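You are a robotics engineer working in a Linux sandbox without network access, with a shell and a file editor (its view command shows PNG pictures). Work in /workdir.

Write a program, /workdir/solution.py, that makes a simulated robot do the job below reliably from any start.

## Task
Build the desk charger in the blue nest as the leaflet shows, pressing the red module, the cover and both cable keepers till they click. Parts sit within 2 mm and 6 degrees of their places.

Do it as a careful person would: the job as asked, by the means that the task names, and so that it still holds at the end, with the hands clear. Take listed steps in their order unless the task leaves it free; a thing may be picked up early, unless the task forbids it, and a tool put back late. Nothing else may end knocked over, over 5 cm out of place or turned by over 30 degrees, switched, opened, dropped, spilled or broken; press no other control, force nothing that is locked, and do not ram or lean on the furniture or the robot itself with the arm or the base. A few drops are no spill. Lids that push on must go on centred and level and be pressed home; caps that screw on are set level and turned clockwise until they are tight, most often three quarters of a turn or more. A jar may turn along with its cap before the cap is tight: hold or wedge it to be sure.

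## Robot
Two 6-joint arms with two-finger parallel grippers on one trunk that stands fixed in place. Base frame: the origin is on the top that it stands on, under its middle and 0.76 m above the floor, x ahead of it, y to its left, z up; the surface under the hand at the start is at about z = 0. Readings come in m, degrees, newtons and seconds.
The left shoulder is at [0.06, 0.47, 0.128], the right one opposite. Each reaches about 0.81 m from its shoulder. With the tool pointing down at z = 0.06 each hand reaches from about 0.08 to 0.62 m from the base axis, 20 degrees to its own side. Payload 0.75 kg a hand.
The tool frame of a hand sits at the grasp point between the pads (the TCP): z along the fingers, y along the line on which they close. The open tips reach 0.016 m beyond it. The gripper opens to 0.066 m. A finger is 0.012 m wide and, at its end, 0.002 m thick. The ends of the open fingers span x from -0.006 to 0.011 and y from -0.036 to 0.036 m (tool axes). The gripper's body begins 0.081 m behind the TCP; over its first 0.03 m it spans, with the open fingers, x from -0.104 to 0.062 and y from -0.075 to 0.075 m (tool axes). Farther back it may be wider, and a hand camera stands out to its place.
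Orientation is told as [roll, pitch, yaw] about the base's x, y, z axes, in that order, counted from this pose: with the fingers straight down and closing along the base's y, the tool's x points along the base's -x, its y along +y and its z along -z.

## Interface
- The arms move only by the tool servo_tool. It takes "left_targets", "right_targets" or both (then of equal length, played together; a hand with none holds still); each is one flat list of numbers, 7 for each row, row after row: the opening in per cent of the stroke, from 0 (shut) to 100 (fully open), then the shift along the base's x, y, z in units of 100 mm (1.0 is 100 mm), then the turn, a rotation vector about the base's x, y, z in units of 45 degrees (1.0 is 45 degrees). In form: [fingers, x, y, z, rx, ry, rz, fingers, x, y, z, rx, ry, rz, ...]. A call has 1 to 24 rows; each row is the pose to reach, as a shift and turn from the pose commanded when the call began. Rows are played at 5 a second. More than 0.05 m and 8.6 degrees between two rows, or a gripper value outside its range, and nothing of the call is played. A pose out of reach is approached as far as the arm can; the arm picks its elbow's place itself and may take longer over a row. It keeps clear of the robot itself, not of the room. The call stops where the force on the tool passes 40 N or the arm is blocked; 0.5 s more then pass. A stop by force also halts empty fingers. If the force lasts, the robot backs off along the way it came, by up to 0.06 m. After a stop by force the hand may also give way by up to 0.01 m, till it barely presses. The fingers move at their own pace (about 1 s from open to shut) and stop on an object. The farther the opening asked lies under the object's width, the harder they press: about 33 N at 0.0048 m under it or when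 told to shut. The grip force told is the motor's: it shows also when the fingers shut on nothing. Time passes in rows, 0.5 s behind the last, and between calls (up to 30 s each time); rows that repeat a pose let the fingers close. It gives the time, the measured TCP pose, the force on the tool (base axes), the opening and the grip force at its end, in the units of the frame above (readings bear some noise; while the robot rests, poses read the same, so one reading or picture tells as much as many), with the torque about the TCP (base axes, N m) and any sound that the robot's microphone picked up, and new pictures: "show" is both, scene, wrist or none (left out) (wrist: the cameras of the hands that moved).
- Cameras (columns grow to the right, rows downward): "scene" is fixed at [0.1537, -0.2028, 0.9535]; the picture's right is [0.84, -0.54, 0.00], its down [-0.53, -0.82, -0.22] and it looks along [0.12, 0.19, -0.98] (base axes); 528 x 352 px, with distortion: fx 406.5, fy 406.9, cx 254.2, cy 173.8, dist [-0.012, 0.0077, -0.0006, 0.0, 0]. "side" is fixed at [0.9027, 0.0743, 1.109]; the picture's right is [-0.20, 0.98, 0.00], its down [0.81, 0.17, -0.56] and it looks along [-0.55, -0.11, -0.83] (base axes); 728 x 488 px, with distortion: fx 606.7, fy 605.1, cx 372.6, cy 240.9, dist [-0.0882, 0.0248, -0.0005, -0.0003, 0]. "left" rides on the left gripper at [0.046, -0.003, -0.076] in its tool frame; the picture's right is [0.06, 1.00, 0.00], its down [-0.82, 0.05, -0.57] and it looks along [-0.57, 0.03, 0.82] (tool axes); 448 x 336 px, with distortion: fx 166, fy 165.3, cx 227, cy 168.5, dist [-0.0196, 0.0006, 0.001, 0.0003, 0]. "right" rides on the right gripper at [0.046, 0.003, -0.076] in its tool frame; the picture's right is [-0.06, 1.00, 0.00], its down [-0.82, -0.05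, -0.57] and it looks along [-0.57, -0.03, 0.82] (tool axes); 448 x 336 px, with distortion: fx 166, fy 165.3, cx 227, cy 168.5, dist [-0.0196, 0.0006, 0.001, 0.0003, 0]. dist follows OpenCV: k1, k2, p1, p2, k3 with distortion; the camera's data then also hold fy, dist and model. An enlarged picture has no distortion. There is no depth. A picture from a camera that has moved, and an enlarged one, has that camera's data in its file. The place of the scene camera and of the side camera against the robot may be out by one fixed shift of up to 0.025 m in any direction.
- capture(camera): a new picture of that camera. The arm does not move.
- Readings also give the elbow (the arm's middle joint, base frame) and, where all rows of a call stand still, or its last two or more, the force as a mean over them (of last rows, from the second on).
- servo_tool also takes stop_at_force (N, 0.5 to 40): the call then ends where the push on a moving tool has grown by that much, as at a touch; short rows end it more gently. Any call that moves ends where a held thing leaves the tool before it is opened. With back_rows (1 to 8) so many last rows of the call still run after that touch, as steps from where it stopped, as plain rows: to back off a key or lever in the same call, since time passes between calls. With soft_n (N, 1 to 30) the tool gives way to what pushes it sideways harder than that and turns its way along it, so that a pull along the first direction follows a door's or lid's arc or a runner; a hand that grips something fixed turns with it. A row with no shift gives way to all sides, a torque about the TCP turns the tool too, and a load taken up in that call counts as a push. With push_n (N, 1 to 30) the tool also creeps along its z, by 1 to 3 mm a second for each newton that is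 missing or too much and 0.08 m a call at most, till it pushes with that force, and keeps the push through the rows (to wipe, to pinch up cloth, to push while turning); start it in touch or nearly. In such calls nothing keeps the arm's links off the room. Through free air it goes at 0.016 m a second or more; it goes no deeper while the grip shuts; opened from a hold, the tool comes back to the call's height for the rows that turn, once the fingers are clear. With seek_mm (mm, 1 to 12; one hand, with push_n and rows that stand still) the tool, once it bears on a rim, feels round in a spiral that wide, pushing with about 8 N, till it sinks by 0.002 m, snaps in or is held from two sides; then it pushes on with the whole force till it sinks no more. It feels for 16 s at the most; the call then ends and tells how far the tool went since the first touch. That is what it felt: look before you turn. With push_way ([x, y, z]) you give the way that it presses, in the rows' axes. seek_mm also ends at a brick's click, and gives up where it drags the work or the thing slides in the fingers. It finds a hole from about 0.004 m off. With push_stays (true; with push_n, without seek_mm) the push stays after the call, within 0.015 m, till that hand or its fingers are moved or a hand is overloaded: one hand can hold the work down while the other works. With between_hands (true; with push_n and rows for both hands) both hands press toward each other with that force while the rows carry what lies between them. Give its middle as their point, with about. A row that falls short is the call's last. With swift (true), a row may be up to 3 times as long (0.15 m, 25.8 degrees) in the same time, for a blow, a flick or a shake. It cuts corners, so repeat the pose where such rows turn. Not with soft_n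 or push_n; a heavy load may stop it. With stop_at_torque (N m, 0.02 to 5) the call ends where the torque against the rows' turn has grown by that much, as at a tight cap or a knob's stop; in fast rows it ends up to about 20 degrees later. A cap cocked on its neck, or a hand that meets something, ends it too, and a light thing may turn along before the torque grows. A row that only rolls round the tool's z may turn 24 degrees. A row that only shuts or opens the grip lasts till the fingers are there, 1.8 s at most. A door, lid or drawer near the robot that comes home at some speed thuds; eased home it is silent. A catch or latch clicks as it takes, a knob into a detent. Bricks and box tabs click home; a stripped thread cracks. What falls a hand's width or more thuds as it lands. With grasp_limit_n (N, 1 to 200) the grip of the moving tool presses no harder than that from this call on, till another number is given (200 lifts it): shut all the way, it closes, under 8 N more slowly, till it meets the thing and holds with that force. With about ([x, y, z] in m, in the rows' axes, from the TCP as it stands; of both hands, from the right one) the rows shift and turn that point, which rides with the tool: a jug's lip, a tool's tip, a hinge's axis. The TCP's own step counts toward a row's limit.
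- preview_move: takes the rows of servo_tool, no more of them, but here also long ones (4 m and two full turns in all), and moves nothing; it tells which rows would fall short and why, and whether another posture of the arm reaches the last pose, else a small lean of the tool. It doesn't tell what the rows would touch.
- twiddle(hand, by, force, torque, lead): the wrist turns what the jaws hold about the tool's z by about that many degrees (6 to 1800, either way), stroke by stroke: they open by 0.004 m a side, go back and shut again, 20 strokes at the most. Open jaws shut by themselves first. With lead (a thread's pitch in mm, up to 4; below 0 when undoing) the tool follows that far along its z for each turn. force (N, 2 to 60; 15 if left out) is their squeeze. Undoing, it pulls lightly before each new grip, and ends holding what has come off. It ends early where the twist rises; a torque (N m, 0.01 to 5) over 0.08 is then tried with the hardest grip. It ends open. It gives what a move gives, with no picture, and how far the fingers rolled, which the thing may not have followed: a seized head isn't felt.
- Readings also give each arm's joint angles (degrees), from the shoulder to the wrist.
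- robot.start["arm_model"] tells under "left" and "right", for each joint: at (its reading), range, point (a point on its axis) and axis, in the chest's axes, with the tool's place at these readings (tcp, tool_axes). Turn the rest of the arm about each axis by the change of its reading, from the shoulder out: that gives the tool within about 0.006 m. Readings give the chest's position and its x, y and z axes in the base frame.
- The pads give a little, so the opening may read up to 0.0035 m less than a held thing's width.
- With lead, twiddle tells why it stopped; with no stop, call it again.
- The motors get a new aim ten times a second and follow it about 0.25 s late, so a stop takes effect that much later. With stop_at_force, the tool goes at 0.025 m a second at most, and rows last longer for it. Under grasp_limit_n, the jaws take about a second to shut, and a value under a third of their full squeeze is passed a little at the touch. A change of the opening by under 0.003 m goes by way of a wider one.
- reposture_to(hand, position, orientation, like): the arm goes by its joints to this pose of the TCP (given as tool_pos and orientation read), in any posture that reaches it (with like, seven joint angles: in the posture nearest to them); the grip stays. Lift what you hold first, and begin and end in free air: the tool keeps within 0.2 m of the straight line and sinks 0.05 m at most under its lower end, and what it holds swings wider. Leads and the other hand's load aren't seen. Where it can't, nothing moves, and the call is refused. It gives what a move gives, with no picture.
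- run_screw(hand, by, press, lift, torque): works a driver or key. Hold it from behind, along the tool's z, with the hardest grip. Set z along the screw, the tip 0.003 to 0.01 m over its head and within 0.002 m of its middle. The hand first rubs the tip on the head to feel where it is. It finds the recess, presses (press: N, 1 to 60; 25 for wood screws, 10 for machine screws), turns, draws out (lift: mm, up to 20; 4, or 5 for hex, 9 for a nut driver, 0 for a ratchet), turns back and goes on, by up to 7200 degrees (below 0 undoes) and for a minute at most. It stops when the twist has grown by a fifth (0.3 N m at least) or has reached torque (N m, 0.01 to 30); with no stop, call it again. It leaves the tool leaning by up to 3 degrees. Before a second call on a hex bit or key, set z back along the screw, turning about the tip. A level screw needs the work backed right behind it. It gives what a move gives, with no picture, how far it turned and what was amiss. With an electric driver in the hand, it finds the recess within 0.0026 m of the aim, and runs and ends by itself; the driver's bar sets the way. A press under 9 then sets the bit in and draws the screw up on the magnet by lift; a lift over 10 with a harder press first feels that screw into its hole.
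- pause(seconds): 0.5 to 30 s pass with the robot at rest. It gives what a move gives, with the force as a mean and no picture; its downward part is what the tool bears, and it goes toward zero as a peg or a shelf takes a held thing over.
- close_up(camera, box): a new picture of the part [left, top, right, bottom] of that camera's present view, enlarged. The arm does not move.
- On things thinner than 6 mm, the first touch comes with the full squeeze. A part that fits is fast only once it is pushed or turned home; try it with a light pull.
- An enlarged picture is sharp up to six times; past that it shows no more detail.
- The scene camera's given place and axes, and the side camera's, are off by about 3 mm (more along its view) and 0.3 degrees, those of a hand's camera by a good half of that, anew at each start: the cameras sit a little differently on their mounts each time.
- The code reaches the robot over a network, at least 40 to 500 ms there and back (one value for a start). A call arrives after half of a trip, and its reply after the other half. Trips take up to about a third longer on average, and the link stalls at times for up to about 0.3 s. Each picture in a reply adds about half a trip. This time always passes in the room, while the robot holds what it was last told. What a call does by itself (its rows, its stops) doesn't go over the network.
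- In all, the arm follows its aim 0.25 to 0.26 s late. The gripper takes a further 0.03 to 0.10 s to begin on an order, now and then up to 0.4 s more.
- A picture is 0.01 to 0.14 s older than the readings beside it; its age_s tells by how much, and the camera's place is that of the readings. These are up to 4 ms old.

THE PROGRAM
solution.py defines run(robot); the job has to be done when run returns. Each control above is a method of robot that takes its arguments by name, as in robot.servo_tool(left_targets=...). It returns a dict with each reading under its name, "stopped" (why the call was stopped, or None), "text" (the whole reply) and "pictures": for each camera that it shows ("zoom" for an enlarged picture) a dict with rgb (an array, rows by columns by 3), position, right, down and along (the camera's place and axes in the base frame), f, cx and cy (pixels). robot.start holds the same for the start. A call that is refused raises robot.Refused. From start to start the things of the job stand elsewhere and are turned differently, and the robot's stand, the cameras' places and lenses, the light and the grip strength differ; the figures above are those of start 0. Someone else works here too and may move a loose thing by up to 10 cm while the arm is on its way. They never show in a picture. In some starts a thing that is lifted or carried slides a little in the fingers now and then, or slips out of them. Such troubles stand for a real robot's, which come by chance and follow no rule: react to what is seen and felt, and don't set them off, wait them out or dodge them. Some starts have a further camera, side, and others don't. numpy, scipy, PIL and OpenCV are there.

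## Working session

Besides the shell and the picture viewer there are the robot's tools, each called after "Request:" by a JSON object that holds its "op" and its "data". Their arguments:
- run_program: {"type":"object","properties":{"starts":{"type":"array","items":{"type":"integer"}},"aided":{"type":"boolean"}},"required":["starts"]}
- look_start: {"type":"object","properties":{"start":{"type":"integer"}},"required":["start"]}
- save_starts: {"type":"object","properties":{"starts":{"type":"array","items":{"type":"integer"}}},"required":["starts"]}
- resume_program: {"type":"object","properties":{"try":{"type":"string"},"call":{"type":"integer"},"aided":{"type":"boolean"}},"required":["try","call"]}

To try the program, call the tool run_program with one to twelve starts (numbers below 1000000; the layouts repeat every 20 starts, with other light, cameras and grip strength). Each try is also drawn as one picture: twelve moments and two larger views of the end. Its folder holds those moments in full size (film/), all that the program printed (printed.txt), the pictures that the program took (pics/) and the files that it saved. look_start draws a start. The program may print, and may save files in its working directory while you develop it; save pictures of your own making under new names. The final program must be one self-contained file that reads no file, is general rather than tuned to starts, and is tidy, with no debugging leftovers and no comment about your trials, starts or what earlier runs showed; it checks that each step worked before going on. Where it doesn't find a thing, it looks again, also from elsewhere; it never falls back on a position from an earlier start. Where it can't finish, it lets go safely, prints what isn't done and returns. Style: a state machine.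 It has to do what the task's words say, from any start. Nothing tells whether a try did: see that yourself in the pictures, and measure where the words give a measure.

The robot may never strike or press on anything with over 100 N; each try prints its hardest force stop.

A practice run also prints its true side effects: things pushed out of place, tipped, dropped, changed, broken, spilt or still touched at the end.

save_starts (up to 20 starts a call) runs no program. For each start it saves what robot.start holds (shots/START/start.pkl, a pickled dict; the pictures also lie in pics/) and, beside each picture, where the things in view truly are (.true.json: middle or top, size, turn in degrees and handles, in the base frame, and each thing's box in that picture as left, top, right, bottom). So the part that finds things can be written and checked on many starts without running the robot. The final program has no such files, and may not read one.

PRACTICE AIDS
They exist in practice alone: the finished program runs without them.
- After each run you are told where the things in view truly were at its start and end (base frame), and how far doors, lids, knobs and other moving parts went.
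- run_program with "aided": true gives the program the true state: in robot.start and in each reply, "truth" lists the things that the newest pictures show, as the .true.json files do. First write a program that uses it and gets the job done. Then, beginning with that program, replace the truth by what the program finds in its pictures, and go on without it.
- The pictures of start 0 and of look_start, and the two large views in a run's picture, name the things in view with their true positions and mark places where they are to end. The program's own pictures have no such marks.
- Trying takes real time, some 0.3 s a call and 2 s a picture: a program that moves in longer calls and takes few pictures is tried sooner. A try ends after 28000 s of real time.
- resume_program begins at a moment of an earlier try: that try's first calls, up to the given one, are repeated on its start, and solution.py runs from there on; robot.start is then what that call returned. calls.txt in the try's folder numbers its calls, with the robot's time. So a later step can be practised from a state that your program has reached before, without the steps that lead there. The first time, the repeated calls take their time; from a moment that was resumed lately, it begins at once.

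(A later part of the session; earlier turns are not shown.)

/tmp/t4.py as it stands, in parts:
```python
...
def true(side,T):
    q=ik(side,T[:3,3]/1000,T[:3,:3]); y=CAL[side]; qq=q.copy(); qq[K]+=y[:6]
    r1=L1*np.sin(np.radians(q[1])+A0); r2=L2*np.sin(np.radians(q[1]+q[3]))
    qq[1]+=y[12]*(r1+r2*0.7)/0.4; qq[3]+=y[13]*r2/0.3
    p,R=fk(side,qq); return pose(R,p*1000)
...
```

```bash
cd /workdir; cat src/c_parts.py
```

```text
# ---------------------------------------------------------------- the things of the job

SIDES = (-1, 1)
NEST_FLOOR, TRAY_TOP = 13.0, 12.0


def nest_solids():
    return [box(80, 45, (0, 12), 'steel', fillet=0.4), box(68.8, 39.5, (12, 20.55), 'navy', 4.2, fillet=0.4),
            box(58.55, 31.4, (NEST_FLOOR, 20.55), None, 7)]


def tray_solids():
    return [box(175, 100, (0, TRAY_TOP), 'steel', 8, fillet=0.5)]


def housing_solids():
    solids = [box(56, 29, (0, 20), 'white', 4.9, fillet=0.5), box(53.2, 26.15, (6, 20), None, 2.7),
              box(39.4, 26.15, (2.5, 6), None), box((-56, -53.2), 11.05, (6, 20), None)]
    for s in SIDES:
        solids += [box((53.2, 56), (4.55 * s, 21.45 * s), (6, 20), None), box(34.9, (15.9 * s, 22.2 * s), (2.5, 6), 'white')]
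    return solids + [lathe(31 * s, -18, [(1.95, 6), (1.95, 10), (0.5, 15)], 'white', 12) for s in SIDES]


def board_solids():
    holes = [(-31, -18, 2.4), (31, -18, 2.4), (27, 4, 2.4), (-1, -10, 1.45), (-1, 10, 1.45)]
    chips = [(-16, 18, 3, 1.5, 'black'), (21, -12, 2, 2, 'black'), (-18, -18, 2.5, 2, 'black'),
             (12, 18, 0.85, 1.5, 'gold'), (29, -9, 0.8, 1.5, 'gold'), (-10, -18, 0.8, 1.5, 'gold')]
    solids = [box(36, 23, (0, 1.6), 'green', 2.1)]
    solids += [box((x - a, x + a), (y - a, y + a), (0, 1.6), None) for x, y, a in holes]
    solids += [box((x - a, x + a), (y - b, y + b), (1.6, 2.2), colour) for x, y, a, b, colour in chips]
    solids += [box((-28.9, -13.1), (5.4 * s, 10.9 * s), (1.6, 20.85), 'yellow', fillet=1) for s in SIDES]
    solids += [box((-31.85, -10.15), 5.4, (1.6, 21.25), 'black'), box((9.5, 16.5), 11.95, (1.6, 6.55), 'black'),
               box((11.62, 14.38), 9.55, (1.6, 6.55), None)]
    for x in (-31, 22, 31):
        solids += [lathe(x, 18, [(3.75, 1.6), (3.75, 12.8)], 'black', 16, fillet=0.5),
                   lathe(x, 18, [(2.95, 12.5), (2.95, 12.8)], 'metal', 16, paint=True)]
    return solids


def guide_solids():
    return [lathe(0, 0, [(6, 3.9), (6, 26)], 'mint', 24, fillet=0.4), lathe(0, 0, [(0.65, 0), (1.85, 2.7), (1.85, 3.9)], 'mint', 12),
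            lathe(0, 0, [(2.5, 26), (2.5, 27.6), (0.85, 32)], 'mint', 12)]


def cooler_solids():
    fins = [box((1.35 * s, 5 * s), (y - 0.73, y + 0.73), (4, 26), 'metal') for s in SIDES for y in np.linspace(-14.27, 14.27, 7)]
    return [box(1.35, 15, (4, 26), 'metal')] + fins + [lathe(0, 10 * s, [(0.2, 0), (1, 2.3), (1, 4)], 'metal', 10) for s in SIDES]


def module_solids():
    return [box(2.95, 13, (18.1, 22), 'red', fillet=0.4), box(0.8, 13, (4.5, 18.1), 'red'), box(0.8, 9.1, (0, 4.5), 'gold')] + [
        box((0.8 * s, 2.7 * s), 8, (4.7, 16.8), 'black') for s in SIDES]


def block_solids(colour, half):
    return [box((-9.05, 3.92), half, (0, 21), colour, fillet=0.3), box((3.92, 7.7), half - 2.37, (0, 21), colour),
            box((7.7, 9.05), half, (0, 21), colour, fillet=0.3)] + [
        box((-8.2, -4.47), (3.17 * s, 4.95 * s), (20.7, 21), 'gold', paint=True) for s in SIDES]


def cover_solids():
    solids = [box(56, 29, (6.2, 18), 'white', 5.1, fillet=0.6), box(53.2, 26.15, (6.2, 15.6), None, 2.7),
              box((-56, -53.2), 11.05, (6.2, 13.3), None), box((23.7, 30.3), (0.7, 7.3), (15.6, 18), None)]
    solids += [box((53.2, 56), (4.55 * s, 21.45 * s), (6.2, 13.3), None) for s in SIDES]
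    solids += [box(30, (24.2 * s, 25.8 * s), (0, 15.6), 'white') for s in SIDES]
    return solids + [box((x - 2.65, x + 2.65), 5.2, (15.6, 18), None) for x in (-32, -8)]


def keeper_solids():
    return [box(7, 13, (2.95, 16), 'grey', 3.05, fillet=0.3), box(2.25, 4.9, (0, 2.95), 'grey', fillet=0.4),
            box(7, 0.96, (12, 16), None), loft([(circle(0, 12, 2.5, 14), x) for x in (-7, 7)], None, axis=0)]


def finger_solids(s):
    return [loft([(outline((-2.2, 7.9), (0.1 * s, 1.7 * s)), 16), (outline((-21.3, 17.9), (5.4 * s, 24.7 * s)), -36)], 'black')]


class Kind:
    """What is known about one sort of thing, in its own frame; z is up when it is fitted.

    rests: its axes that may point up when it lies loose.
    stands: those on which it may be put down on the way.
    turns: how many times it looks the same in a full turn about z.
    faces: for each axis along which the fingers may close, the width and the flat
        patches (u0, u1, v0, v1) in the two other axes.
    anchors: the points that the fingers may aim at.
    """

    def __init__(self, solids, spacing, cell, rests=(Z,), stands=(Z,), turns=1, faces=None, anchors=(), squeeze=15):
        self.solids, self.spacing, self.cell = solids, spacing, cell
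        self.rests, self.stands, self.faces, self.anchors, self.squeeze = rests, stands, faces, anchors, squeeze
        self.twins = np.array([turn(Z, 360 * k / turns) for k in range(turns)])

    def model(self):
        return Model(self.solids, self.spacing, self.cell)

    def resting(self, R, place, floor):
        """The pose that has this rotation, its middle over the place and its lowest point on the floor."""
        middle = R @ self.model.middle
        return pose(R, (place[0] - middle[0], place[1] - middle[1], floor - (self.model.hull @ R[2]).min()))


def block_kind(colour, half):
    sides = (Z, X, -X, Y, -Y, -Z)
    return Kind(block_solids(colour, half), 1.0, 0.4, sides, sides, anchors=[(0, 0, 10.5)],
                faces={0: (18.1, [(-half, half, 0, 21)]), 1: (2 * half, [(-9, 4, 0, 21), (7.7, 9, 0, 21)]), 2: (21, [(-9, 9, -half, half)])})


NEST = Kind(nest_solids(), 2.5, 0.7, turns=2)
TRAY = Kind(tray_solids(), 3.0, 2.0, turns=2)
FINGERS = {s: Kind(finger_solids(s), 1.2, 0.7) for s in SIDES}
HOUSING = Kind(housing_solids(), 2.0, 0.6, faces={1: (58, [(-50, 50, 0, 20)])}, anchors=[(0, 0, 10)])
BOARD = Kind(board_solids(), 1.5, 0.5, faces={1: (21.8, [(-28.5, -13.5, 2, 20.5)])}, anchors=[(-20, 0, 11)], squeeze=20)
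GUIDE = Kind(guide_solids(), 1.0, 0.4, (Z, X), (X,), 24, {1: (12, [(-4, 4, 4, 26)])}, [(0, 0, 17)])
COOLER = Kind(cooler_solids(), 1.2, 0.3, (X, Z, Y, -Z), (X, Y, -Z), 2,
              {0: (10, [(-15, 15, 4, 26)]), 1: (30, [(-5, 5, 4, 26)])}, [(0, 0, 17)])
MODULE = Kind(module_solids(), 1.0, 0.3, (X, Z, -Z), (X,), 2,
              {1: (26, [(-3, 3, 18, 22), (-1, 1, 4.5, 18)])}, [(0, 0, 15), (0, 0, 18)])
INLET, ORANGE_PORT, BLUE_PORT = block_kind('black', 13), block_kind('orange', 10.5), block_kind('blue', 10.5)
COVER = Kind(cover_solids(), 2.0, 0.6, faces={1: (58, [(-50, 50, 6.2, 18)])}, anchors=[(0, 0, 11)])
KEEPER = Kind(keeper_solids(), 1.0, 0.4, (Z, X, Y, -Z), (Z, X, Y, -Z), 2,
              {0: (14, [(-10, 10, 3, 16)]), 1: (26, [(-4.5, 4.5, 3, 16)])}, [(0, 0, 9.5)])

# The leaflet's steps. seat is the part's pose in its base, sink how far it goes down after it
# first meets the base, and press the spots, in its own frame, that are pushed till it clicks.
Step = collections.namedtuple('Step', 'name kind base seat sink press', defaults=[()])
STEPS = [
    Step('lower housing', HOUSING, 'nest', shift(0, 0, NEST_FLOOR), 7.5),
    Step('main board', BOARD, 'lower housing', shift(0, 0, 6), 9),
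    Step('light guide', GUIDE, 'main board', shift(27, 4, -2.3), 3.9),
    Step('cooling block', COOLER, 'main board', shift(-1, 0, -2.4), 4),
    Step('red module', MODULE, 'main board', shift(13, 0, 2), 4.5, [(0, 0, 22)]),
    Step('mains inlet', INLET, 'lower housing', shift(-48.8, 0, 6) @ turn(Z, 180), 14),
    Step('orange port block', ORANGE_PORT, 'lower housing', shift(48.8, -13, 6), 14),
    Step('blue port block', BLUE_PORT, 'lower housing', shift(48.8, 13, 6), 14),
    Step('top cover', COVER, 'lower housing', shift(0, 0, 13.8), 6.2, [(5, 0, 18)]),
    Step('first cable keeper', KEEPER, 'top cover', shift(-8, 0, 15.05), 2.95, [(0, 0, 16)]),
    Step('second cable keeper', KEEPER, 'top cover', shift(-32, 0, 15.05), 2.95, [(0, 0, 16)]),
]
```

```bash
cd /workdir; cat src/d_fit.py src/e_find.py
```

```text
# ---------------------------------------------------------------- pictures and pose fitting

def camera_pose(picture):
    u, _, vt = np.linalg.svd(np.c_[picture['right'], picture['down'], picture['along']])
    return pose(u @ vt, np.array(picture['position']) * 1000)


class View:
    """An undistorted picture, the pose of its camera, and the things that may stand in the way."""

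    def __init__(self, picture, camera, blockers=()):
        self.rgb = cv2.GaussianBlur(picture['rgb'].astype(np.float32), (0, 0), 0.8)
        self.f, self.centre = picture['f'], np.array([picture['cx'], picture['cy']])
        self.shape = np.array(self.rgb.shape[1::-1])
        self.camera, self.blockers = camera, list(blockers)
        self.dx = cv2.Scharr(self.rgb, cv2.CV_32F, 1, 0, scale=1 / 32)
        self.dy = cv2.Scharr(self.rgb, cv2.CV_32F, 0, 1, scale=1 / 32)

    def project(self, points):
        local = apply(inv(self.camera), points)
        depth = np.maximum(local[..., 2:], 1.0)
        return local[..., :2] / depth * self.f + self.centre, depth[..., 0]

    def ray(self, pixels):
        pixels = np.asarray(pixels, float)
        return unit(np.insert((pixels - self.centre) / self.f, 2, 1.0, axis=-1) @ self.camera[:3, :3].T)

    def on_level(self, pixels, height):
        ray = self.ray(pixels)
        return self.camera[:3, 3] + ray * ((height - self.camera[2, 3]) / np.minimum(ray[..., 2:], -0.05))

    def inside(self, pixels, margin=3):
        return ((pixels > margin) & (pixels < self.shape - 1 - margin)).all(-1)

    def free(self, points):
        """Which points lie in the picture and behind none of the blockers."""
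        free = self.inside(self.project(points)[0])
        for model, T in self.blockers:
            back = inv(T)
            free[free] = ~model.hides(apply(back, points[free]), apply(back, self.camera[:3, 3]))
        return free

    def sample(self, image, pixels):
        flat = pixels.reshape(-1, pixels.shape[-2], 2).astype(np.float32)
        values = cv2.remap(image, flat, None, cv2.INTER_LINEAR, borderMode=cv2.BORDER_REPLICATE)
        return values.reshape(*pixels.shape[:-1], -1)


class Contour:
    """The edges of a model that show in one view."""

    def __init__(self, view, model, T, most=500):
        self.view, self.model = view, model
        index, points, rim, outward = model.edges_seen(apply(inv(T), view.camera[:3, 3]))
        keep = np.flatnonzero(view.free(apply(T, points + 0.5 * outward)))
        self.share, self.thinning = len(keep) / max(len(points), 1), max(len(keep) / most, 1)
        keep = keep[np.linspace(0, len(keep) - 1, min(most, len(keep))).astype(int)]
        self.index, self.points, self.rim, self.outward = index[keep], points[keep], rim[keep], outward[keep]

    def lay(self, T):
        """Projects the edges; slope tells how far each one moves across itself for a step of the pose."""
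        view, world = self.view, apply(T, self.points)
        self.pixels, depth = view.project(world)
        along = view.project(world + 0.1 * self.model.along[self.index] @ T[:3, :3].T)[0] - self.pixels
        self.scale = view.f / depth
        self.weight = np.minimum(np.linalg.norm(along, axis=1) * 10 / self.scale, 1) * self.model.length[self.index]
        self.length = self.weight.sum() * self.thinning
        self.weight /= max(self.weight.mean(), 1e-9)
        self.across = unit(along) @ [[0, 1], [-1, 0]]
        out = view.project(world + 0.1 * self.outward @ T[:3, :3].T)[0] - self.pixels
        self.across *= np.where((out * self.across).sum(1) < 0, -1, 1)[:, None]
        local = np.c_[self.across, -(self.across * (self.pixels - view.centre)).sum(1) / view.f] * self.scale[:, None]
        push = local @ view.camera[:3, :3].T
        self.slope = np.c_[push, np.radians(np.cross(world - T[:3, 3], push))]

    def search(self, reach):
        """Finds the picture's edges on short lines across the model's."""
        steps = np.arange(-reach, reach + 1.0)
        lines = self.pixels[:, None] + self.across[:, None] * steps[:, None]
        dx, dy = self.view.sample(self.view.dx, lines), self.view.sample(self.view.dy, lines)
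        a, b = self.across[:, None, :1].astype(np.float32), self.across[:, None, 1:].astype(np.float32)
        across, along = ((dx * a + dy * b) ** 2).sum(2), ((dy * a - dx * b) ** 2).sum(2)
        size = np.sqrt(across)
        low, mid, high = size[:, :-2], size[:, 1:-1], size[:, 2:]
        peak = (mid > low) & (mid >= high)
        self.offset = steps[1:-1] + peak * 0.5 * (high - low) / np.maximum(2 * mid - low - high, 1e-6)
        sharp = (across / (across + along + 1e-6))[:, 1:-1] ** 6
        self.strength = peak * sharp * mid ** 2 / (mid ** 2 + 3.5 ** 2)
        self.pull = self.strength * np.sqrt(np.minimum(mid, 40) / 10 + 0.2)

    def residual(self, moved, width):
        miss = self.offset - moved[:, None]
        vote = self.pull * np.exp(-0.5 * (miss / width) ** 2)
        total = vote.sum(1)
        return (vote * miss).sum(1) / (total + 1e-9), self.weight * total / (total + 0.25)

    def support(self, width=1.2):
        return (self.strength * np.exp(-0.5 * (self.offset / width) ** 2)).max(1)


def fit(model, T, views, widths=(5, 3, 1.6, 1.0), prior=None, most=500):
    """Moves a pose till the model's edges lie on the pictures'.

    widths: how far off, in pixels, an edge may be in each round.
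    prior: a pose and the 6x6 information that holds the result near it.
    Returns the pose, the share of edges found, and the information in the pictures.
    """
    info, contours = np.zeros((6, 6)), []
    for width in widths:
        contours = [c for c in (Contour(view, model, T, most) for view in views) if len(c.index) > 5]
        if not contours:
            return T, 0.0, info
        for c in contours:
            c.lay(T)
            c.search(int(3 * width) + 2)
        step = np.zeros(6)
        for _ in range(5):
            info, force = np.zeros((6, 6)), np.zeros(6)
            for c in contours:
                miss, weight = c.residual(c.slope @ step, width)
                weight = weight * min(1.0, 60 / len(miss)) / (0.5 * width) ** 2
                info += (c.slope.T * weight) @ c.slope
                force += c.slope.T @ (weight * miss)
            stiffness = info + 0.02 * np.eye(6)
            if prior is not None:
                stiffness, force = stiffness + prior[1], force + prior[1] @ (gap(prior[0], T) - step)
            step += np.linalg.solve(stiffness, force)
        T = nudged(T, step)
    for c in contours:
        c.lay(T)
        c.search(4)
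    found = sum(c.support() @ c.weight for c in contours) / sum(c.weight.sum() for c in contours)
    return T, float(found), info


class Matcher:
    """Slides a model's edges over a shrunken picture."""

    BINS = 12

    def __init__(self, view, zoom, slack=1.0):
        self.view, self.zoom = view, min(zoom, 1.0)
        small = cv2.resize(view.rgb, None, fx=self.zoom, fy=self.zoom, interpolation=cv2.INTER_AREA)
        small = cv2.GaussianBlur(small, (0, 0), 0.6)
        dx, dy = cv2.Scharr(small, cv2.CV_32F, 1, 0, scale=1 / 32), cv2.Scharr(small, cv2.CV_32F, 0, 1, scale=1 / 32)
        xx, xy, yy = (dx * dx).sum(2), (dx * dy).sum(2), (dy * dy).sum(2)
        size = np.sqrt(xx + yy)
        size *= size > 0.6 * cv2.dilate(size, np.ones((3, 3)))
        strength, heading = size ** 2 / (size ** 2 + 6.0 ** 2), np.arctan2(2 * xy, xx - yy)
        self.pad = max(small.shape[:2]) // 2
        self.maps = []
        for k in range(self.BINS):
            match = strength * (0.5 + 0.5 * np.cos(heading - 2 * np.pi * k / self.BINS)) ** 8
            match = cv2.GaussianBlur(cv2.dilate(match, np.ones((3, 3))), (0, 0), 0.8 * slack)
            match -= 0.6 * cv2.blur(match, (15, 15))
            self.maps.append(cv2.copyMakeBorder(match, *[self.pad] * 4, cv2.BORDER_CONSTANT, value=0.1))

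    def scores(self, model, T, reach):
        """The score for each shift of up to reach pixels, and the first shift of that table."""
        view = self.view
        index, points, _, _ = model.edges_seen(apply(inv(T), view.camera[:3, 3]))
        world = apply(T, points)
        pixels = view.project(world)[0]
        along = view.project(world + model.along[index] @ T[:3, :3].T * model.length[index, None])[0] - pixels
        run = np.cumsum(np.linalg.norm(along, axis=1))
        pick = np.searchsorted(run, (np.arange(90) + 0.5) / 90 * run[-1])
        bins = np.round((np.arctan2(along[pick, 1], along[pick, 0]) / np.pi + 0.5) * self.BINS).astype(int) % self.BINS
        spots = np.round((pixels[pick] + 0.5) * self.zoom - 0.5).astype(int) + self.pad
        reach = int(reach * self.zoom)
        first = np.maximum(-reach, -spots.min(0))
        count = np.minimum(reach + 1, np.array(self.maps[0].shape[::-1]) - spots.max(0)) - first
        if (count < 1).any():
            return np.zeros((1, 1)), np.zeros(2)
        total = np.zeros(count[::-1], np.float32)
        for k, (u, v) in zip(bins, spots + first):
            total += self.maps[k][v:v + count[1], u:u + count[0]]
        return total / len(pick), first

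    def best(self, model, T, reach):
        """The best score, and the pose moved there on its level."""
        table, first = self.scores(model, T, reach)
        v, u = np.unravel_index(table.argmax(), table.shape)
        middle = apply(T, model.middle)
        moved = self.view.on_level(self.view.project(middle)[0] + (first + (u, v)) / self.zoom, middle[2])
        return float(table[v, u]), shift(*(moved - middle)) @ T


# ---------------------------------------------------------------- recognising things

# For each colour: its hue and how far that may be off, and its ranges of saturation and value.
SHADES = {
    'black': (0, 180, 0.0, 0.3, 0.0, 0.36), 'grey': (0, 180, 0.0, 0.2, 0.14, 0.68), 'metal': (0, 180, 0.0, 0.24, 0.12, 1.0),
    'steel': (0, 180, 0.0, 0.24, 0.33, 1.0), 'white': (0, 180, 0.0, 0.24, 0.5, 1.0),
    'blue': (219, 12, 0.3, 1.0, 0.15, 1.0), 'navy': (223, 12, 0.28, 1.0, 0.15, 0.85), 'red': (0, 10, 0.35, 1.0, 0.15, 1.0),
    'orange': (24, 8, 0.5, 1.0, 0.2, 1.0), 'gold': (42, 14, 0.25, 1.0, 0.3, 1.0), 'yellow': (53, 10, 0.38, 1.0, 0.2, 1.0),
    'green': (134, 18, 0.2, 1.0, 0.1, 0.9), 'mint': (124, 16, 0.27, 0.6, 0.3, 1.0),
}


def likeness(rgb, colour):
    """How well each pixel, in an array of rows, suits the colour: 0 to 1."""
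    hue, off, s0, s1, v0, v1 = SHADES[colour]
    h, s, v = np.moveaxis(cv2.cvtColor(rgb / np.float32(255), cv2.COLOR_RGB2HSV), -1, 0)
    miss = np.maximum.reduce([(np.abs((h - hue + 180) % 360 - 180) - off) / 10, (s0 - s) / 0.1,
                              (s - s1) / 0.1 * np.minimum(v / 0.25, 1) ** 2, (v0 - v) / 0.1, (v - v1) / 0.1])
    return np.clip(1 - miss, 0, 1)


def colour_match(view, model, T):
    """The share of the visible surface that has the right colour, and a bonus for each colour seen."""
    eye = apply(inv(T), view.camera[:3, 3])
    index = model.faces_seen(eye)
    index = index[view.free(apply(T, model.skin[index]))]
    if len(index) < 5:
        return 0.0, 0.0
    rgb = view.sample(view.rgb, view.project(apply(T, model.skin[index]))[0][None])
    weight = (model.skin_normal[index] * unit(eye - model.skin[index])).sum(1)
    total, bonus = 0.0, 0.0
    for k, colour in enumerate(model.colours):
        mine = model.skin_colour[index] == k
        if mine.any():
            match = likeness(rgb[:, mine], colour)[0] @ weight[mine]
            total += match
            bonus += (match / weight[mine].sum() - 0.5) * min(1.0, weight[mine].sum() / 4)
    return total / weight.sum(), bonus


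class Sighting:
    """A pose of a thing, and how well one picture bears it out."""

    def __init__(self, view, model, T):
        self.T, self.support, self.colour, self.score = T, 0.0, 0.0, -9.0
        contour = Contour(view, model, T, 700)
        self.share = contour.share
        if len(contour.index) > 5:
            contour.lay(T)
            contour.search(4)
            self.support = contour.support() @ contour.weight / contour.weight.sum()
            self.colour, bonus = colour_match(view, model, T)
            self.score = (self.support - 0.3) * np.sqrt(contour.length / (5 * model.size)) + 0.5 * (self.colour - 1) + 0.1 * bonus


def lying_ways(kind, step, rests=None):
    """The distinct rotations in which the thing may rest on a level surface."""
    ways = []
    for up in kind.rests if rests is None else rests:
        period = 360 / len(kind.twins) if abs(up[2]) > 0.5 else 360
        ways += [rot(Z * yaw) @ aligning(up, Z) for yaw in np.arange(0, period, step)]
    return ways


def twin_near(kind, T, near):
    """Of the poses in which the thing looks the same as in T, the one nearest to another."""
    return min((T @ twin for twin in kind.twins), key=lambda U: angle(U @ inv(near)))


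def distinct(kind, poses, most):
    kept = []
    for T in poses:
        middle = apply(T, kind.model.middle)
        if all(np.linalg.norm(middle - apply(U, kind.model.middle)) > 0.25 * kind.model.size
               or angle(twin_near(kind, T, U) @ inv(U)) > 17 for U in kept):
            kept.append(T)
        if len(kept) == most:
            break
    return kept


def recognise(view, kind, place, floors, reach):
    """The likeliest poses of a thing whose middle is within reach of a place, best first."""
    model = kind.model
    scale = view.f / view.project(np.array([place[0], place[1], max(floors)]))[1]
    matcher = Matcher(view, 80 / (scale * model.size))
    widths = [w for w in (14, 9, 6, 4, 2.5, 1.6) if w < 0.04 * scale * model.size] + [1.0]

    def matched(poses, span, most):
        ranked = sorted((matcher.best(model, T, span * scale) for T in poses), key=lambda found: -found[0])
        return distinct(kind, [T for _, T in ranked], most)

    def fitted(poses):
        hold = np.diag([0.02, 0.02, 0.05, 0.02, 0.02, 0.01])
        return [Sighting(view, model, fit(model, T, [view], widths, (T, hold), 300)[0]) for T in poses]

    flat = matched([kind.resting(R, place, floor) for R in lying_ways(kind, 10) for floor in floors], reach, 8)
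    found = fitted(flat)
    if max(s.support for s in found) < 0.72:
        leaning = [kind.resting(rot(rot(Z * way) @ X * lean) @ T[:3, :3], apply(T, model.middle), min(floors))
                   for T in flat[:4] for way in range(0, 360, 45) for lean in (17, 34)]
        found += fitted(matched(leaning, 0.25 * model.size, 5))
    found.sort(key=lambda s: -s.score)
    kept = distinct(kind, [s.T for s in found], 5)
    return [s for s in found if any(s.T is T for T in kept)]
```

```bash
cd /workdir; cat dev/base0.py; cat dev/lab.py; cat dev/data7.py
```

```text
import numpy as np, time, os, sys, pickle
from scipy.spatial.transform import Rotation as Rot
np.set_printoptions(precision=4, suppress=True, linewidth=160)
R0=np.diag([-1.,1,-1])
def rpy(r,p,y): return Rot.from_euler('xyz',[r,p,y],degrees=True).as_matrix()@R0
def rv(R): return Rot.from_matrix(R).as_rotvec()
def Rv(v): return Rot.from_rotvec(v).as_matrix()
class Arm:
    def __init__(s,robot,side):
        s.robot=robot; s.side=side; s.read(robot.start); s.cp=s.p.copy(); s.cR=s.R.copy(); s.g=100
    def read(s,r):
        s.r=r; s.p=np.array(r[s.side+'_tool_pos']); s.R=rpy(*r[s.side+'_orientation']); s.q=np.array(r[s.side+'_joint angles'])
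    def move(s,p,R=None,g=None,step=0.03,astep=8,hold=1,**kw):
        p=np.array(p,float); R=s.cR if R is None else R; g=s.g if g is None else g
        n=max(1,int(np.ceil(max(np.linalg.norm(p-s.cp)/step,np.degrees(np.linalg.norm(rv(R@s.cR.T)))/astep))))
        while True:
            d=p-s.cp; w=rv(R@s.cR.T); k=min(n,24-hold)
            rows=[[g,*(d*i/n*10),*(np.degrees(w)*i/n/45)] for i in range(1,k+1)]
            if k==n: rows+=[rows[-1]]*hold
            r=s.robot.servo_tool(**{s.side+'_targets':[float(x) for row in rows for x in row]},**kw)
            s.cp=s.cp+d*k/n; s.cR=Rv(w*k/n)@s.cR; s.g=g; s.read(r); n-=k
            if r['stopped']: print('STOPPED',r['stopped']); break
            if n==0: break
        return r
    def show(s,tag=''):
        print(tag,'cmd',s.cp,'err mm',(s.p-s.cp)*1000,'deg',np.degrees(rv(s.R@s.cR.T)),'q',s.q,'F',s.r[s.side+'_ft_force'],'w',s.r[s.side+'_grip_width'],s.r[s.side+'_finger_force'],'t',s.r['clock'])
def proj(pic,P):
    d=np.atleast_2d(P)-pic['position']; z=d@pic['along']
    return np.c_[d@pic['right']/z*pic['f']+pic['cx'],d@pic['down']/z*pic.get('fy',pic['f'])+pic['cy']]
def zoom(robot,cam,uv,k):
    W,H={'scene':(528,352),'side':(728,488)}.get(cam,(448,336))
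    w,h=W/k,H/k
    l=min(max(uv[0]-w/2,0),W-w); t=min(max(uv[1]-h/2,0),H-h)
    return robot.close_up(camera=cam,box=[float(l),float(t),float(l+w),float(t+h)])['pictures']['zoom']
L1,L2,L3,A0=0.30594,0.3,0.1997,np.radians(11.31)
def Rx(a): return Rv([a,0,0])
def Ry(a): return Rv([0,a,0])
def Rz(a): return Rv([0,0,a])
def fk(side,q):
    s=1 if side=='right' else -1
    q=np.radians(q)
    S=np.array([0.06,-0.47*s,0.1281]); A=Rz(s*q[0])
    E=S+A@Ry(q[1]+A0)@[0,0,L1]; B=A@Ry(q[1]+q[3]); W=E+B@[0,0,L2]
    R=B@Rz(s*q[4])@Ry(q[5])@Rz(s*q[6])
    return W+R[:,2]*L3,R
def ik(side,p,R):
    s=1 if side=='right' else -1
    W=p-R[:,2]*L3-np.array([0.06,-0.47*s,0.1281])
    h=np.arctan2(W[1],W[0]); d=np.linalg.norm(W)
    c=(d*d-L1*L1-L2*L2)/(2*L1*L2)
    if abs(c)>1: return None
    b=np.arccos(c); u=np.arctan2(np.hypot(W[0],W[1]),W[2])-np.arctan2(L2*np.sin(b),L1+L2*np.cos(b))
    M=(Rz(h)@Ry(u+b)).T@R
    a,p5,c6=Rot.from_matrix(M).as_euler('ZYZ')
    return np.degrees([s*h,u-A0,0,b+A0,s*a,p5,s*c6])
def ok(q): return q is not None and 22<q[3]<170 and -95<q[1]<68 and 15<q[5]<122 and abs(q[6])<168 and abs(q[4])<120
CAM={'left':np.array([0.046,-0.003,-0.076]),'right':np.array([0.046,0.003,-0.076])}
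def goto(a,p,R,it=2,**kw):
    p=np.array(p,float)
    a.move(p,R,**kw)
    for i in range(it):
        a.move(a.cp+(p-a.p),Rv(rv(R@a.R.T))@a.cR)
def jmove(a,p,R,g=None):
    q1=ik(a.side,np.array(p),R); q0=ik(a.side,a.cp,a.cR)
    if q0 is None: q0=a.q
    g=a.g if g is None else g
    n=1
    while True:
        P=[fk(a.side,q0+(q1-q0)*i/n) for i in range(n+1)]
        if all(np.linalg.norm(P[i+1][0]-P[i][0])<0.04 and np.degrees(np.linalg.norm(rv(P[i+1][1]@P[i][1].T)))<8 for i in range(n)): break
        n+=1
    P=P[1:]+[P[-1]]
    while P:
        c,P=P[:18],P[18:]
        rows=[[g,*((x-a.cp)*10),*(np.degrees(rv(y@a.cR.T))/45)] for x,y in c]
        r=a.robot.servo_tool(**{a.side+'_targets':[float(x) for row in rows for x in row]})
        a.cp,a.cR=c[-1]; a.g=g; a.read(r)
        if r['stopped']: print('STOPPED',r['stopped']); return
import sys,pickle,glob,time,json,os
from PIL import Image
import numpy as np
np.set_printoptions(precision=3,suppress=True,linewidth=170)
def src(*names):
    return ''.join(open(f).read() for f in sorted(glob.glob('/workdir/src/*.py')) if not names or os.path.basename(f)[0] in names)
def logs(pat):
    out=[]
    for d in sorted(glob.glob('/workdir/runs/'+pat)):
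        if not os.path.exists(d+'/log.pkl'): continue
        for e in pickle.load(open(d+'/log.pkl','rb')):
            e['dir']=d; e['run']=os.path.basename(d); out.append(e)
    return out
def pic_of(e):
    return dict(e['cam'],rgb=np.array(Image.open(f"{e['dir']}/{e['name']}.png").convert('RGB')))
def sheet(ims,cols,out='/workdir/pics/z.png'):
    h=max(i.shape[0] for i in ims); w=max(i.shape[1] for i in ims)
    W=np.zeros((h*((len(ims)+cols-1)//cols),w*cols,3),np.uint8)
    for k,i in enumerate(ims): W[k//cols*h:k//cols*h+i.shape[0],k%cols*w:k%cols*w+i.shape[1]]=i
    Image.fromarray(W).save(out)
def draw(view,model,T,label='',k=1,base=None):
    import cv2
    g=sys.modules['__main__'].__dict__
    im=np.clip(view.rgb,0,255).astype(np.uint8) if base is None else base
    if k!=1 and base is None: im=cv2.resize(im,None,fx=k,fy=k,interpolation=cv2.INTER_CUBIC)
    c=g['Contour'](view,model,T,3000)
    if len(c.index)>3:
        c.lay(T); c.search(4); s=c.support()
        for p,v in zip((c.pixels+0.5)*k-0.5,s):
            x,y=int(round(p[0])),int(round(p[1]))
            if 0<=x<im.shape[1] and 0<=y<im.shape[0]: im[y,x]=(0,255,255) if v>0.35 else (255,0,255)
    if label: cv2.putText(im,label,(3,12),0,0.4,(255,255,0))
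    return im
def ortho(view,T,z,xr,yr,s,grid=10):
    import cv2
    g=sys.modules['__main__'].__dict__
    xs=np.arange(-xr*s,xr*s+1)/s; ys=-np.arange(-yr*s,yr*s+1)/s
    Xg,Yg=np.meshgrid(xs,ys)
    uv=view.project(g['apply'](T,np.dstack([Xg,Yg,0*Xg+z])))[0].astype('f4')
    im=np.clip(cv2.remap(view.rgb,uv,None,cv2.INTER_CUBIC),0,255).astype(np.uint8)
    for x in range(-(xr//grid)*grid,xr+1,grid):
        im[::4,int((x+xr)*s)]=(255,0,0); cv2.putText(im,str(x),(int((x+xr)*s)+1,10),0,0.33,(255,255,0))
    for y in range(-(yr//grid)*grid,yr+1,grid):
        im[int((yr-y)*s),::4]=(255,0,0); cv2.putText(im,str(y),(1,int((yr-y)*s)-1),0,0.33,(255,255,0))
    return im
def truth_pose(t):
    g=sys.modules['__main__'].__dict__
    return g['pose'](g['rot']([0,0,t['yaw']]),np.array(t['centre'])*1000)
# labelled hand views from the 007 runs
import sys; sys.path.insert(0,'/workdir/dev')
from lab import *
_g={}; exec(open('/workdir/dev/cal.py').read(),_g)
exec(src('a','b','c','d','e'))
KN={'assembly_nest':NEST,'lower_housing':HOUSING,'top_cover':COVER,'main_board':BOARD,'blue_port':BLUE_PORT,'orange_port':ORANGE_PORT,'mains_inlet':INLET,'cooling':COOLER,'light_guide':GUIDE,'control_module':MODULE,'cable_keeper':KEEPER}
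def views(pat='007*',only=None):
    for e in logs(pat):
        k=[(n,K) for n,K in KN.items() if e['name'].startswith(n)]
        if not k or (only and k[0][0] not in only): continue
        C=_g['tcam'](e); tool=C@inv(_g['tmount'](e))
        v=View(pic_of(e),C,[(FINGERS[s].model,tool@shift(0,s*e['w']*500,0)) for s in SIDES]); v.e=e
        yield k[0][0],k[0][1],v
```

```bash
cd /workdir; cat dev/e2.py; cat dev/e7.py; cat dev/t_rec.py; ls runs runs/007_start0 | head -120; cat shots/0/*scene*.true.json | head -c 3000
```

```text
from PIL import Image
LOG=[]
HOME={'left':[0.2,0.25,0.17],'right':[0.2,-0.25,0.17]}
def keep(name,a,pic,t=None):
    Image.fromarray(pic['rgb']).save(name+'.png')
    e=dict(name=name,cam={k:v for k,v in pic.items() if k!='rgb'},truth=t)
    if a: e.update(side=a.side,q=a.q.copy(),p=a.p.copy(),R=a.R.copy(),cp=a.cp.copy(),cR=a.cR.copy(),F=a.r[a.side+'_ft_force'],w=a.r[a.side+'_grip_width'])
    LOG.append(e)
def polar(side,h,r,z,roll=0):
    s=1 if side=='right' else -1
    return np.array([0.06+r*np.cos(np.radians(h)),-0.47*s+s*r*np.sin(np.radians(h)),z]),rpy(0,0,s*h+roll)
def pj(p,P):
    import cv2
    d=np.atleast_2d(P)-p['position']; c=d@np.c_[p['right'],p['down'],p['along']]
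    return cv2.projectPoints(c,np.zeros(3),np.zeros(3),np.array([[p['f'],0,p['cx']],[0,p['fy'],p['cy']],[0,0,1]]),p['dist'])[0][:,0]
def aim(a,c):
    w=robot0['pictures'][a.side]; R00=rpy(*robot0[a.side+'_orientation']); M=a.R@R00.T
    v=dict(w,position=a.p+M@(w['position']-robot0[a.side+'_tool_pos']),right=M@w['right'],down=M@w['down'],along=M@w['along'])
    return pj(v,c)[0]
def run(robot):
    global robot0
    robot0=robot.start
    A={'left':Arm(robot,'left'),'right':Arm(robot,'right')}
    rng=np.random.default_rng(int(abs(robot.start['pictures']['scene']['position'][0])*1e4))
    for s,a in A.items():
        jmove(a,*polar(s,a.q[0],0.17,max(a.p[2],0.2)))
        jmove(a,*polar(s,150,0.2,0.2))
    r=robot.capture(camera='scene'); keep('scene',None,r['pictures']['scene'],r['truth']); sc=r['pictures']['scene']
    T=r['truth']
    ty=[t for t in T if t['name']=='kit tray']; ty=ty[0]['centre'][1] if ty else 0
    k=0
    for x in (0.22,0.44):
        for y in (-0.2,0,0.2):
            keep(f'tile{k}',None,zoom(robot,'scene',pj(sc,[x,y+ty,0])[0],2.6*400/sc['f']),T); k+=1
    for s,a in A.items(): jmove(a,*polar(s,70,0.22,0.17))
    want=['assembly nest','lower housing','top cover','main board','orange port block','blue port block','cooling block','light guide','control module','cable keeper','mains inlet']
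    jobs=[(t,'left' if t['centre'][1]>0 else 'right') for t in T if t['name'] in want]
    jobs+=[(t,'right' if s=='left' else 'left') for t,s in jobs if t['name']=='assembly nest']
    for side,a in A.items():
      for i,(t,s) in enumerate(jobs):
        if s!=side: continue
        S=np.array([0.06,0.47 if side=='left' else -0.47])
        big=max(t['size'])>0.08; nest=t['name']=='assembly nest'
        for k,y0 in enumerate(np.linspace(-130,130,6 if nest else 3)*(1 if a.q[6]*(1 if side=='left' else -1)<0 else -1)):
            c=np.array(t['centre']); h=np.degrees(np.arctan2(c[1]-S[1],c[0]-S[0]))
            for tr in range(60):
                yaw=y0+rng.uniform(-30,30); lean=rng.uniform(0,tr*0.8)
                tilt=rng.uniform(-15,25)
                R=Rz(np.radians(h))@Ry(-np.radians(lean))@Rz(np.radians(yaw))@Ry(-np.radians(tilt))@R0
                off=[rng.uniform(-0.005,0.04),0,rng.uniform(0.085,0.12) if nest else 0.075 if big else rng.uniform(0.035,0.06)]
                if big: off[0]=0.035
                p=c-R@np.array(off)
                q=ik(side,p,R)
                body=p+np.array([[-0.115,y,z] for y in(-0.04,0.04) for z in (-0.08,-0.13)]+[[x,y,-0.08] for x in(-0.03,0.062) for y in (-0.075,0.075)]+[[0,y,0.016] for y in(-0.04,0.04)])@R.T
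                if ok(q) and body[:,2].min()>0.05 and (body[:,0]-0.53*body[:,2]).max()<0.53 and body[:,1].min()>ty-0.40 and body[:,0].min()>0.05: break
            else: print('no',t['name'],y0); continue
            # go by way of a higher pose
            for pp,RR in ((a.cp,a.cR),(p,R)):
                pass
            qa=ik(side,a.cp,a.cR); qm=(qa+q)/2; qm[1]-=10; qm[3]+=4
            jmove(a,*fk(side,qm)); jmove(a,p,R)
            nm=f"{t['name'].replace(' ','_')}{i}_{k}"
            rr=robot.close_up(camera=side,box=box(aim(a,c),1.8 if big else 2.8 if t['name']=='main board' else 4.2))
            tt=[u for u in rr['truth'] if u['name']==t['name']]
            if tt: t=min(tt,key=lambda u:np.linalg.norm(np.array(u['centre'])-c))
            keep(nm,a,rr['pictures']['zoom'],t)
      qm=ik(side,a.cp,a.cR); qm[1]-=25; jmove(a,*fk(side,qm))
      jmove(a,*polar(side,70,0.22,0.17))
      for g in (100,50,0):
          a.move(a.cp,g=g,hold=5)
          keep(f'fing_{side}_{g}',a,robot.close_up(camera=side,box=box((227,150),2.5))['pictures']['zoom'])
    pickle.dump(LOG,open('log.pkl','wb'))
def box(uv,k):
    W,H=448,336; w,h=W/k,H/k
    l=min(max(uv[0]-w/2,0),W-w); t=min(max(uv[1]-h/2,0),H-h)
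    return [float(l),float(t),float(l+w),float(t+h)]
def qrows(a,qs,**kw):
    P=[fk(a.side,q) for q in qs]
    rws=[[a.g,*((x-a.cp)*10),*(np.degrees(rv(y@a.cR.T))/45)] for x,y in P]
    r=a.robot.servo_tool(**{a.side+'_targets':[float(x) for row in rws for x in row]},**kw)
    a.cp,a.cR=P[-1]; a.read(r); return r
def run(robot):
    T=robot.start['truth']; nest=[t for t in T if t['name']=='assembly nest'][0]
    side='left' if nest['centre'][1]>0 else 'right'; other='left' if side=='right' else 'right'
    b=Arm(robot,other); jmove(b,*fk(other,ik(other,b.p+[0,0.1 if other=='left' else -0.1,0.05],b.R)))
    a=Arm(robot,side)
    c=np.array(nest['centre']); s=1 if side=='right' else -1
    P=np.array([c[0],c[1],0.14]); 
    r=robot.reposture_to(hand=side,position=[float(x) for x in P],orientation=[0,0,s*60.])
    a.read(r); a.cp=P.copy(); a.cR=rpy(0,0,s*60)
    q0=ik(side,a.cp,a.cR); E=np.eye(7); h=np.radians(s*a.q[0]); H=Rz(h); R=a.cR.copy()
    K=[0,1,3,4,5,6]
    def line(ps): qrows(a,[ik(side,P+H@np.array(p)/1000,R) for p in ps])
    for name,zs in (('fast',[8,8,4,0]),('slow',[8,8,8,7,6,5,4,3,2,1,0])):
        out=[]
        for d in [0]*4+list(np.arange(1,11)*0.2):
            line([(d,d,z) for z in zs]); out.append(H.T@(a.p-P)*1000-[d,d,0])
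        print(name); print(np.array(out).T.round(1))
    out=[]
    for d in [0]*4+list(np.arange(1,11)*0.2):
        line([(d,d+y,z) for y,z in [(5,8),(5,8),(5,8),(4,7),(3,6),(2,5),(1,4),(0,3),(0,2),(0,1),(0,0)]]); out.append(H.T@(a.p-P)*1000-[d,d,0])
    print('side'); print(np.array(out).T.round(1))
    q0=ik(side,a.p,a.R)+[0.06,-.85,0,-.5,0,0,0]; qrows(a,[q0]); qa=ik(side,a.p,a.R); p0=a.p.copy()
    for k in range(1,30):
        qrows(a,[q0+E[5]*.05*k]); print(k,np.round(H.T@(a.p-p0)*1000,1),(ik(side,a.p,a.R)-qa)[K].round(2),a.q[K],a.r[side+'_ft_force'])
exec(open('/workdir/dev/data7.py').read())
rng=np.random.default_rng(0); bad=[]
for n,K,v in views(sys.argv[1]):
    if n=='assembly_nest' and v.e['name'][-1]!='0': continue
    t=v.e['truth']; c=np.array(t['centre'])*1000; m=K.model
    fl=[0] if t['foot_top_z'][0]<0.004 else [12]
    t0=time.time(); F=recognise(v,K,c+np.r_[rng.normal(0,3,2),0],fl,15); s=F[0]
    dy=(yaw_of(s.T)-t['yaw']+(180 if n=='mains_inlet' else 0)); per=360/len(K.twins); dy=(dy+per/2)%per-per/2
    err=apply(s.T,m.middle)-c; ok=abs(tilt_of(s.T)-t['tilt'])<5 and np.linalg.norm(err)<8 and (t['tilt']>45 or abs(dy)<5)
    print(v.e['run'][9:],v.e['name'][:6],'OK ' if ok else 'BAD','tilt %d/%d dy %.0f'%(tilt_of(s.T),t['tilt'],dy),'sup %.2f col %.2f'%(s.support,s.colour),' '.join('%.2f'%f.score for f in F[:3]),'%.1fs'%(time.time()-t0))
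    if not ok: bad.append(draw(v,m,s.T,v.e['run']+v.e['name']))
if bad: sheet(bad[:8],4,'/workdir/pics/bad%s.png'%sys.argv[2])
runs:
003_start0
004_start1
005_start1
006_start1
007_start0
007_start14
007_start3
007_start8
008_start0
008_start3
009_start0
009_start7
010_start3
011_start0
011_start7
012_start3
012_start7
013_start7

runs/007_start0:
assembly_nest0_0.png
assembly_nest0_1.png
assembly_nest0_2.png
assembly_nest0_3.png
assembly_nest0_4.png
assembly_nest0_5.png
assembly_nest12_0.png
assembly_nest12_1.png
assembly_nest12_2.png
assembly_nest12_3.png
assembly_nest12_4.png
assembly_nest12_5.png
blue_port_block4_1.png
cable_keeper10_0.png
cable_keeper10_1.png
cable_keeper10_2.png
cable_keeper11_0.png
cable_keeper11_1.png
cable_keeper11_2.png
calls.txt
control_module8_0.png
control_module8_1.png
control_module8_2.png
cooling_block6_0.png
cooling_block6_1.png
cooling_block6_2.png
film.png
fing_left_0.png
fing_left_100.png
fing_left_50.png
fing_right_0.png
fing_right_100.png
fing_right_50.png
light_guide7_0.png
light_guide7_1.png
light_guide7_2.png
log.pkl
lower_housing1_0.png
lower_housing1_1.png
lower_housing1_2.png
main_board2_0.png
main_board2_1.png
main_board2_2.png
mains_inlet3_0.png
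mains_inlet3_1.png
mains_inlet3_2.png
orange_port_block5_0.png
orange_port_block5_1.png
orange_port_block5_2.png
printed.txt
scene.png
solution.py
tile0.png
tile1.png
tile2.png
tile3.png
tile4.png
tile5.png
top_cover9_0.png
top_cover9_1.png
top_cover9_2.pngcat: 'shots/0/*scene*.true.json': No such file or directory
```

View /workdir/start0/pics/000_side.png

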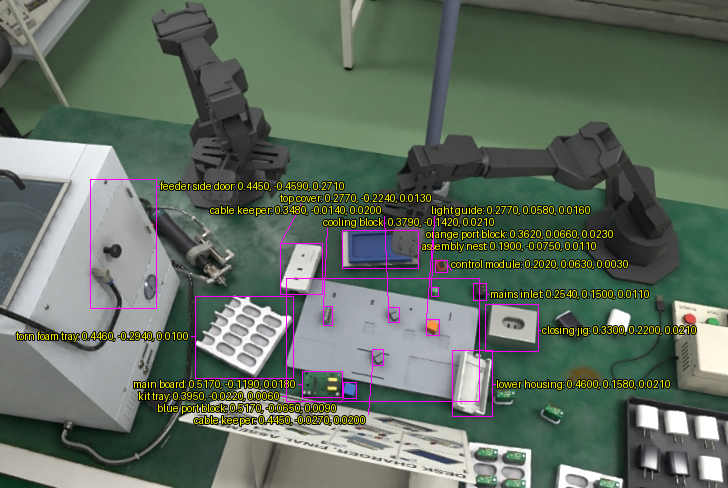

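```bash
cd /workdir; ls shots/0 shots/0/pics; python - <<'E'
import json,glob
for s in range(20):
    T={}
    for f in sorted(glob.glob(f'shots/{s}/pics/*.true.json')):
        d=json.load(open(f))
        L=d if isinstance(d,list) else d.get('things',d)
        for t in L:
            T[(t['name'],tuple(t['centre']))]=t
    if s==0: print([t for t in T.values() if t['name']=='light guide'])
    ab={'assembly nest':'N','lower housing':'H','main board':'B','light guide':'G','cooling block':'C','control module':'M','mains inlet':'I','orange port block':'O','blue port block':'U','top cover':'V','cable keeper':'K'}
    print(s,' '.join(f"{ab[n]}{int(t['centre'][0]*1000)},{int(t['centre'][1]*1000)}"+(f"t{t['tilt']:.0f}" if t['tilt']>2 else '') for n in ab for (m,_),t in T.items() if m==n))
E
```

```text
shots/0:
pics
start.pkl

shots/0/pics:
000_left.json
000_left.png
000_left.true.json
000_right.json
000_right.png
000_right.true.json
000_scene.json
000_scene.png
000_scene.true.json
000_side.json
000_side.png
000_side.true.json
[{'name': 'light guide', 'centre': [0.277, 0.058, 0.016], 'size': [0.012, 0.012, 0.032], 'yaw': 4.0, 'tilt': 2, 'foot_top_z': [0.0, 0.033], 'box': [431, 287, 438, 296]}]
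0 N190,-75 H460,158t23 B517,-119t19 G277,58 C379,-142 M202,63t90 I254,150 O362,66 U517,-65t90 V277,-224t10 K445,-27 K348,-14
1 N226,-28 H457,90 B455,-150 G190,98 C275,-185t90 M261,133t90 I515,114 O206,-152 U507,-143 V457,-38 K327,21 K369,-129
2 N190,-14 H420,107 B426,-160 G209,125 C297,-211t90 M325,98 I247,112 O334,-99 U316,51 V457,-38 K494,103 K395,-14
3 N170,-93 H457,-10 B455,-250 G220,-257 C521,49t90 M325,-2 I437,86 O371,-272 U384,-232 V457,-138 K512,-251t90 K262,-271
4 N184,-33 H457,90 B470,-164 G277,137 C388,-55t90 M225,91t90 I346,147 O315,-219t90 U376,-173 V457,-38 K232,-148 K413,203
5 N188,-107 H446,-20 B455,-250 G220,42 C385,-157t90 M270,-80t90 I414,86 O521,-161 U262,-266 V457,-138 K534,102 K266,-375
6 N188,125 H442,213 B427,-34 G528,187 C265,-60t90 M270,237t90 I332,147 O520,98 U296,16 V457,62 K520,-6 K397,68
7 N179,-134 H457,40 B308,-260t15 G177,31 C506,-225t98 M325,48 I222,46 O346,-82 U345,-148 V457,-88 K275,92 K469,-186
8 N186,89 H472,190 B364,127 G272,-6t90 C199,-157t90 M436,272t90 I348,232 O519,-21 U354,-27 V457,62 K264,221 K379,-64
9 N182,48 H457,190 B455,-50 G194,237 C379,-42 M409,303t90 I515,-73 O376,138 U340,96 V457,62 K237,316 K343,-77
10 N188,-68 H457,40 B426,-200 G307,-314 C522,-214t90 M523,-171t90 I345,5 O230,87 U295,-269 V457,-88 K282,-193t90 K268,72
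11 N195,67 H435,219 B455,-50 G269,-34t90 C270,-98t90 M213,250t90 I227,198 O518,-57 U365,3 V457,62 K218,-93 K399,114
12 N210,-9 H457,90 B455,-150 G185,116 C213,-224t90 M200,-150t90 I371,137 O240,147 U512,-133 V457,-38 K364,-69 K279,-120t90
13 N230,89 H457,190 B455,-50 G327,-42 C267,-70t90 M269,221t90 I334,84 O384,-14 U223,-59 V457,62 K319,136 K316,-110t27
14 N175,-53 H457,140 B503,-95t25 G519,-29 C507,91t53 M349,214t90 I223,91 O283,145 U322,129 V457,12 K348,-158t32 K364,139t28
15 N187,-93 H457,90 B343,-123 G510,215 C179,87t90 M417,229t90 I273,39 O467,-143t3 U516,35 V457,-38 K389,170t90 K252,149
16 N175,-26 H457,90 B288,6t15 G215,97 C206,-148t90 M256,119t90 I342,-112 O397,-7 U277,-173 V457,-38 K260,-257 K299,144
17 N170,-55 H457,40 B470,-220 G392,120 C264,-140t90 M260,24t90 I283,-262 O216,-194 U332,95 V457,-88 K261,-206 K377,-77
18 N180,58 H457,190 B455,-50 G380,126 C517,14t90 M242,-59t90 I330,-9 O285,-119t90 U389,273t90 V457,62 K191,199 K287,-168
19 N202,98 H457,90 B455,-150 G513,-55 C182,-75t90 M233,-162t90 I400,134 O366,-5 U241,-100 V457,-38 K326,-130 K517,41
```

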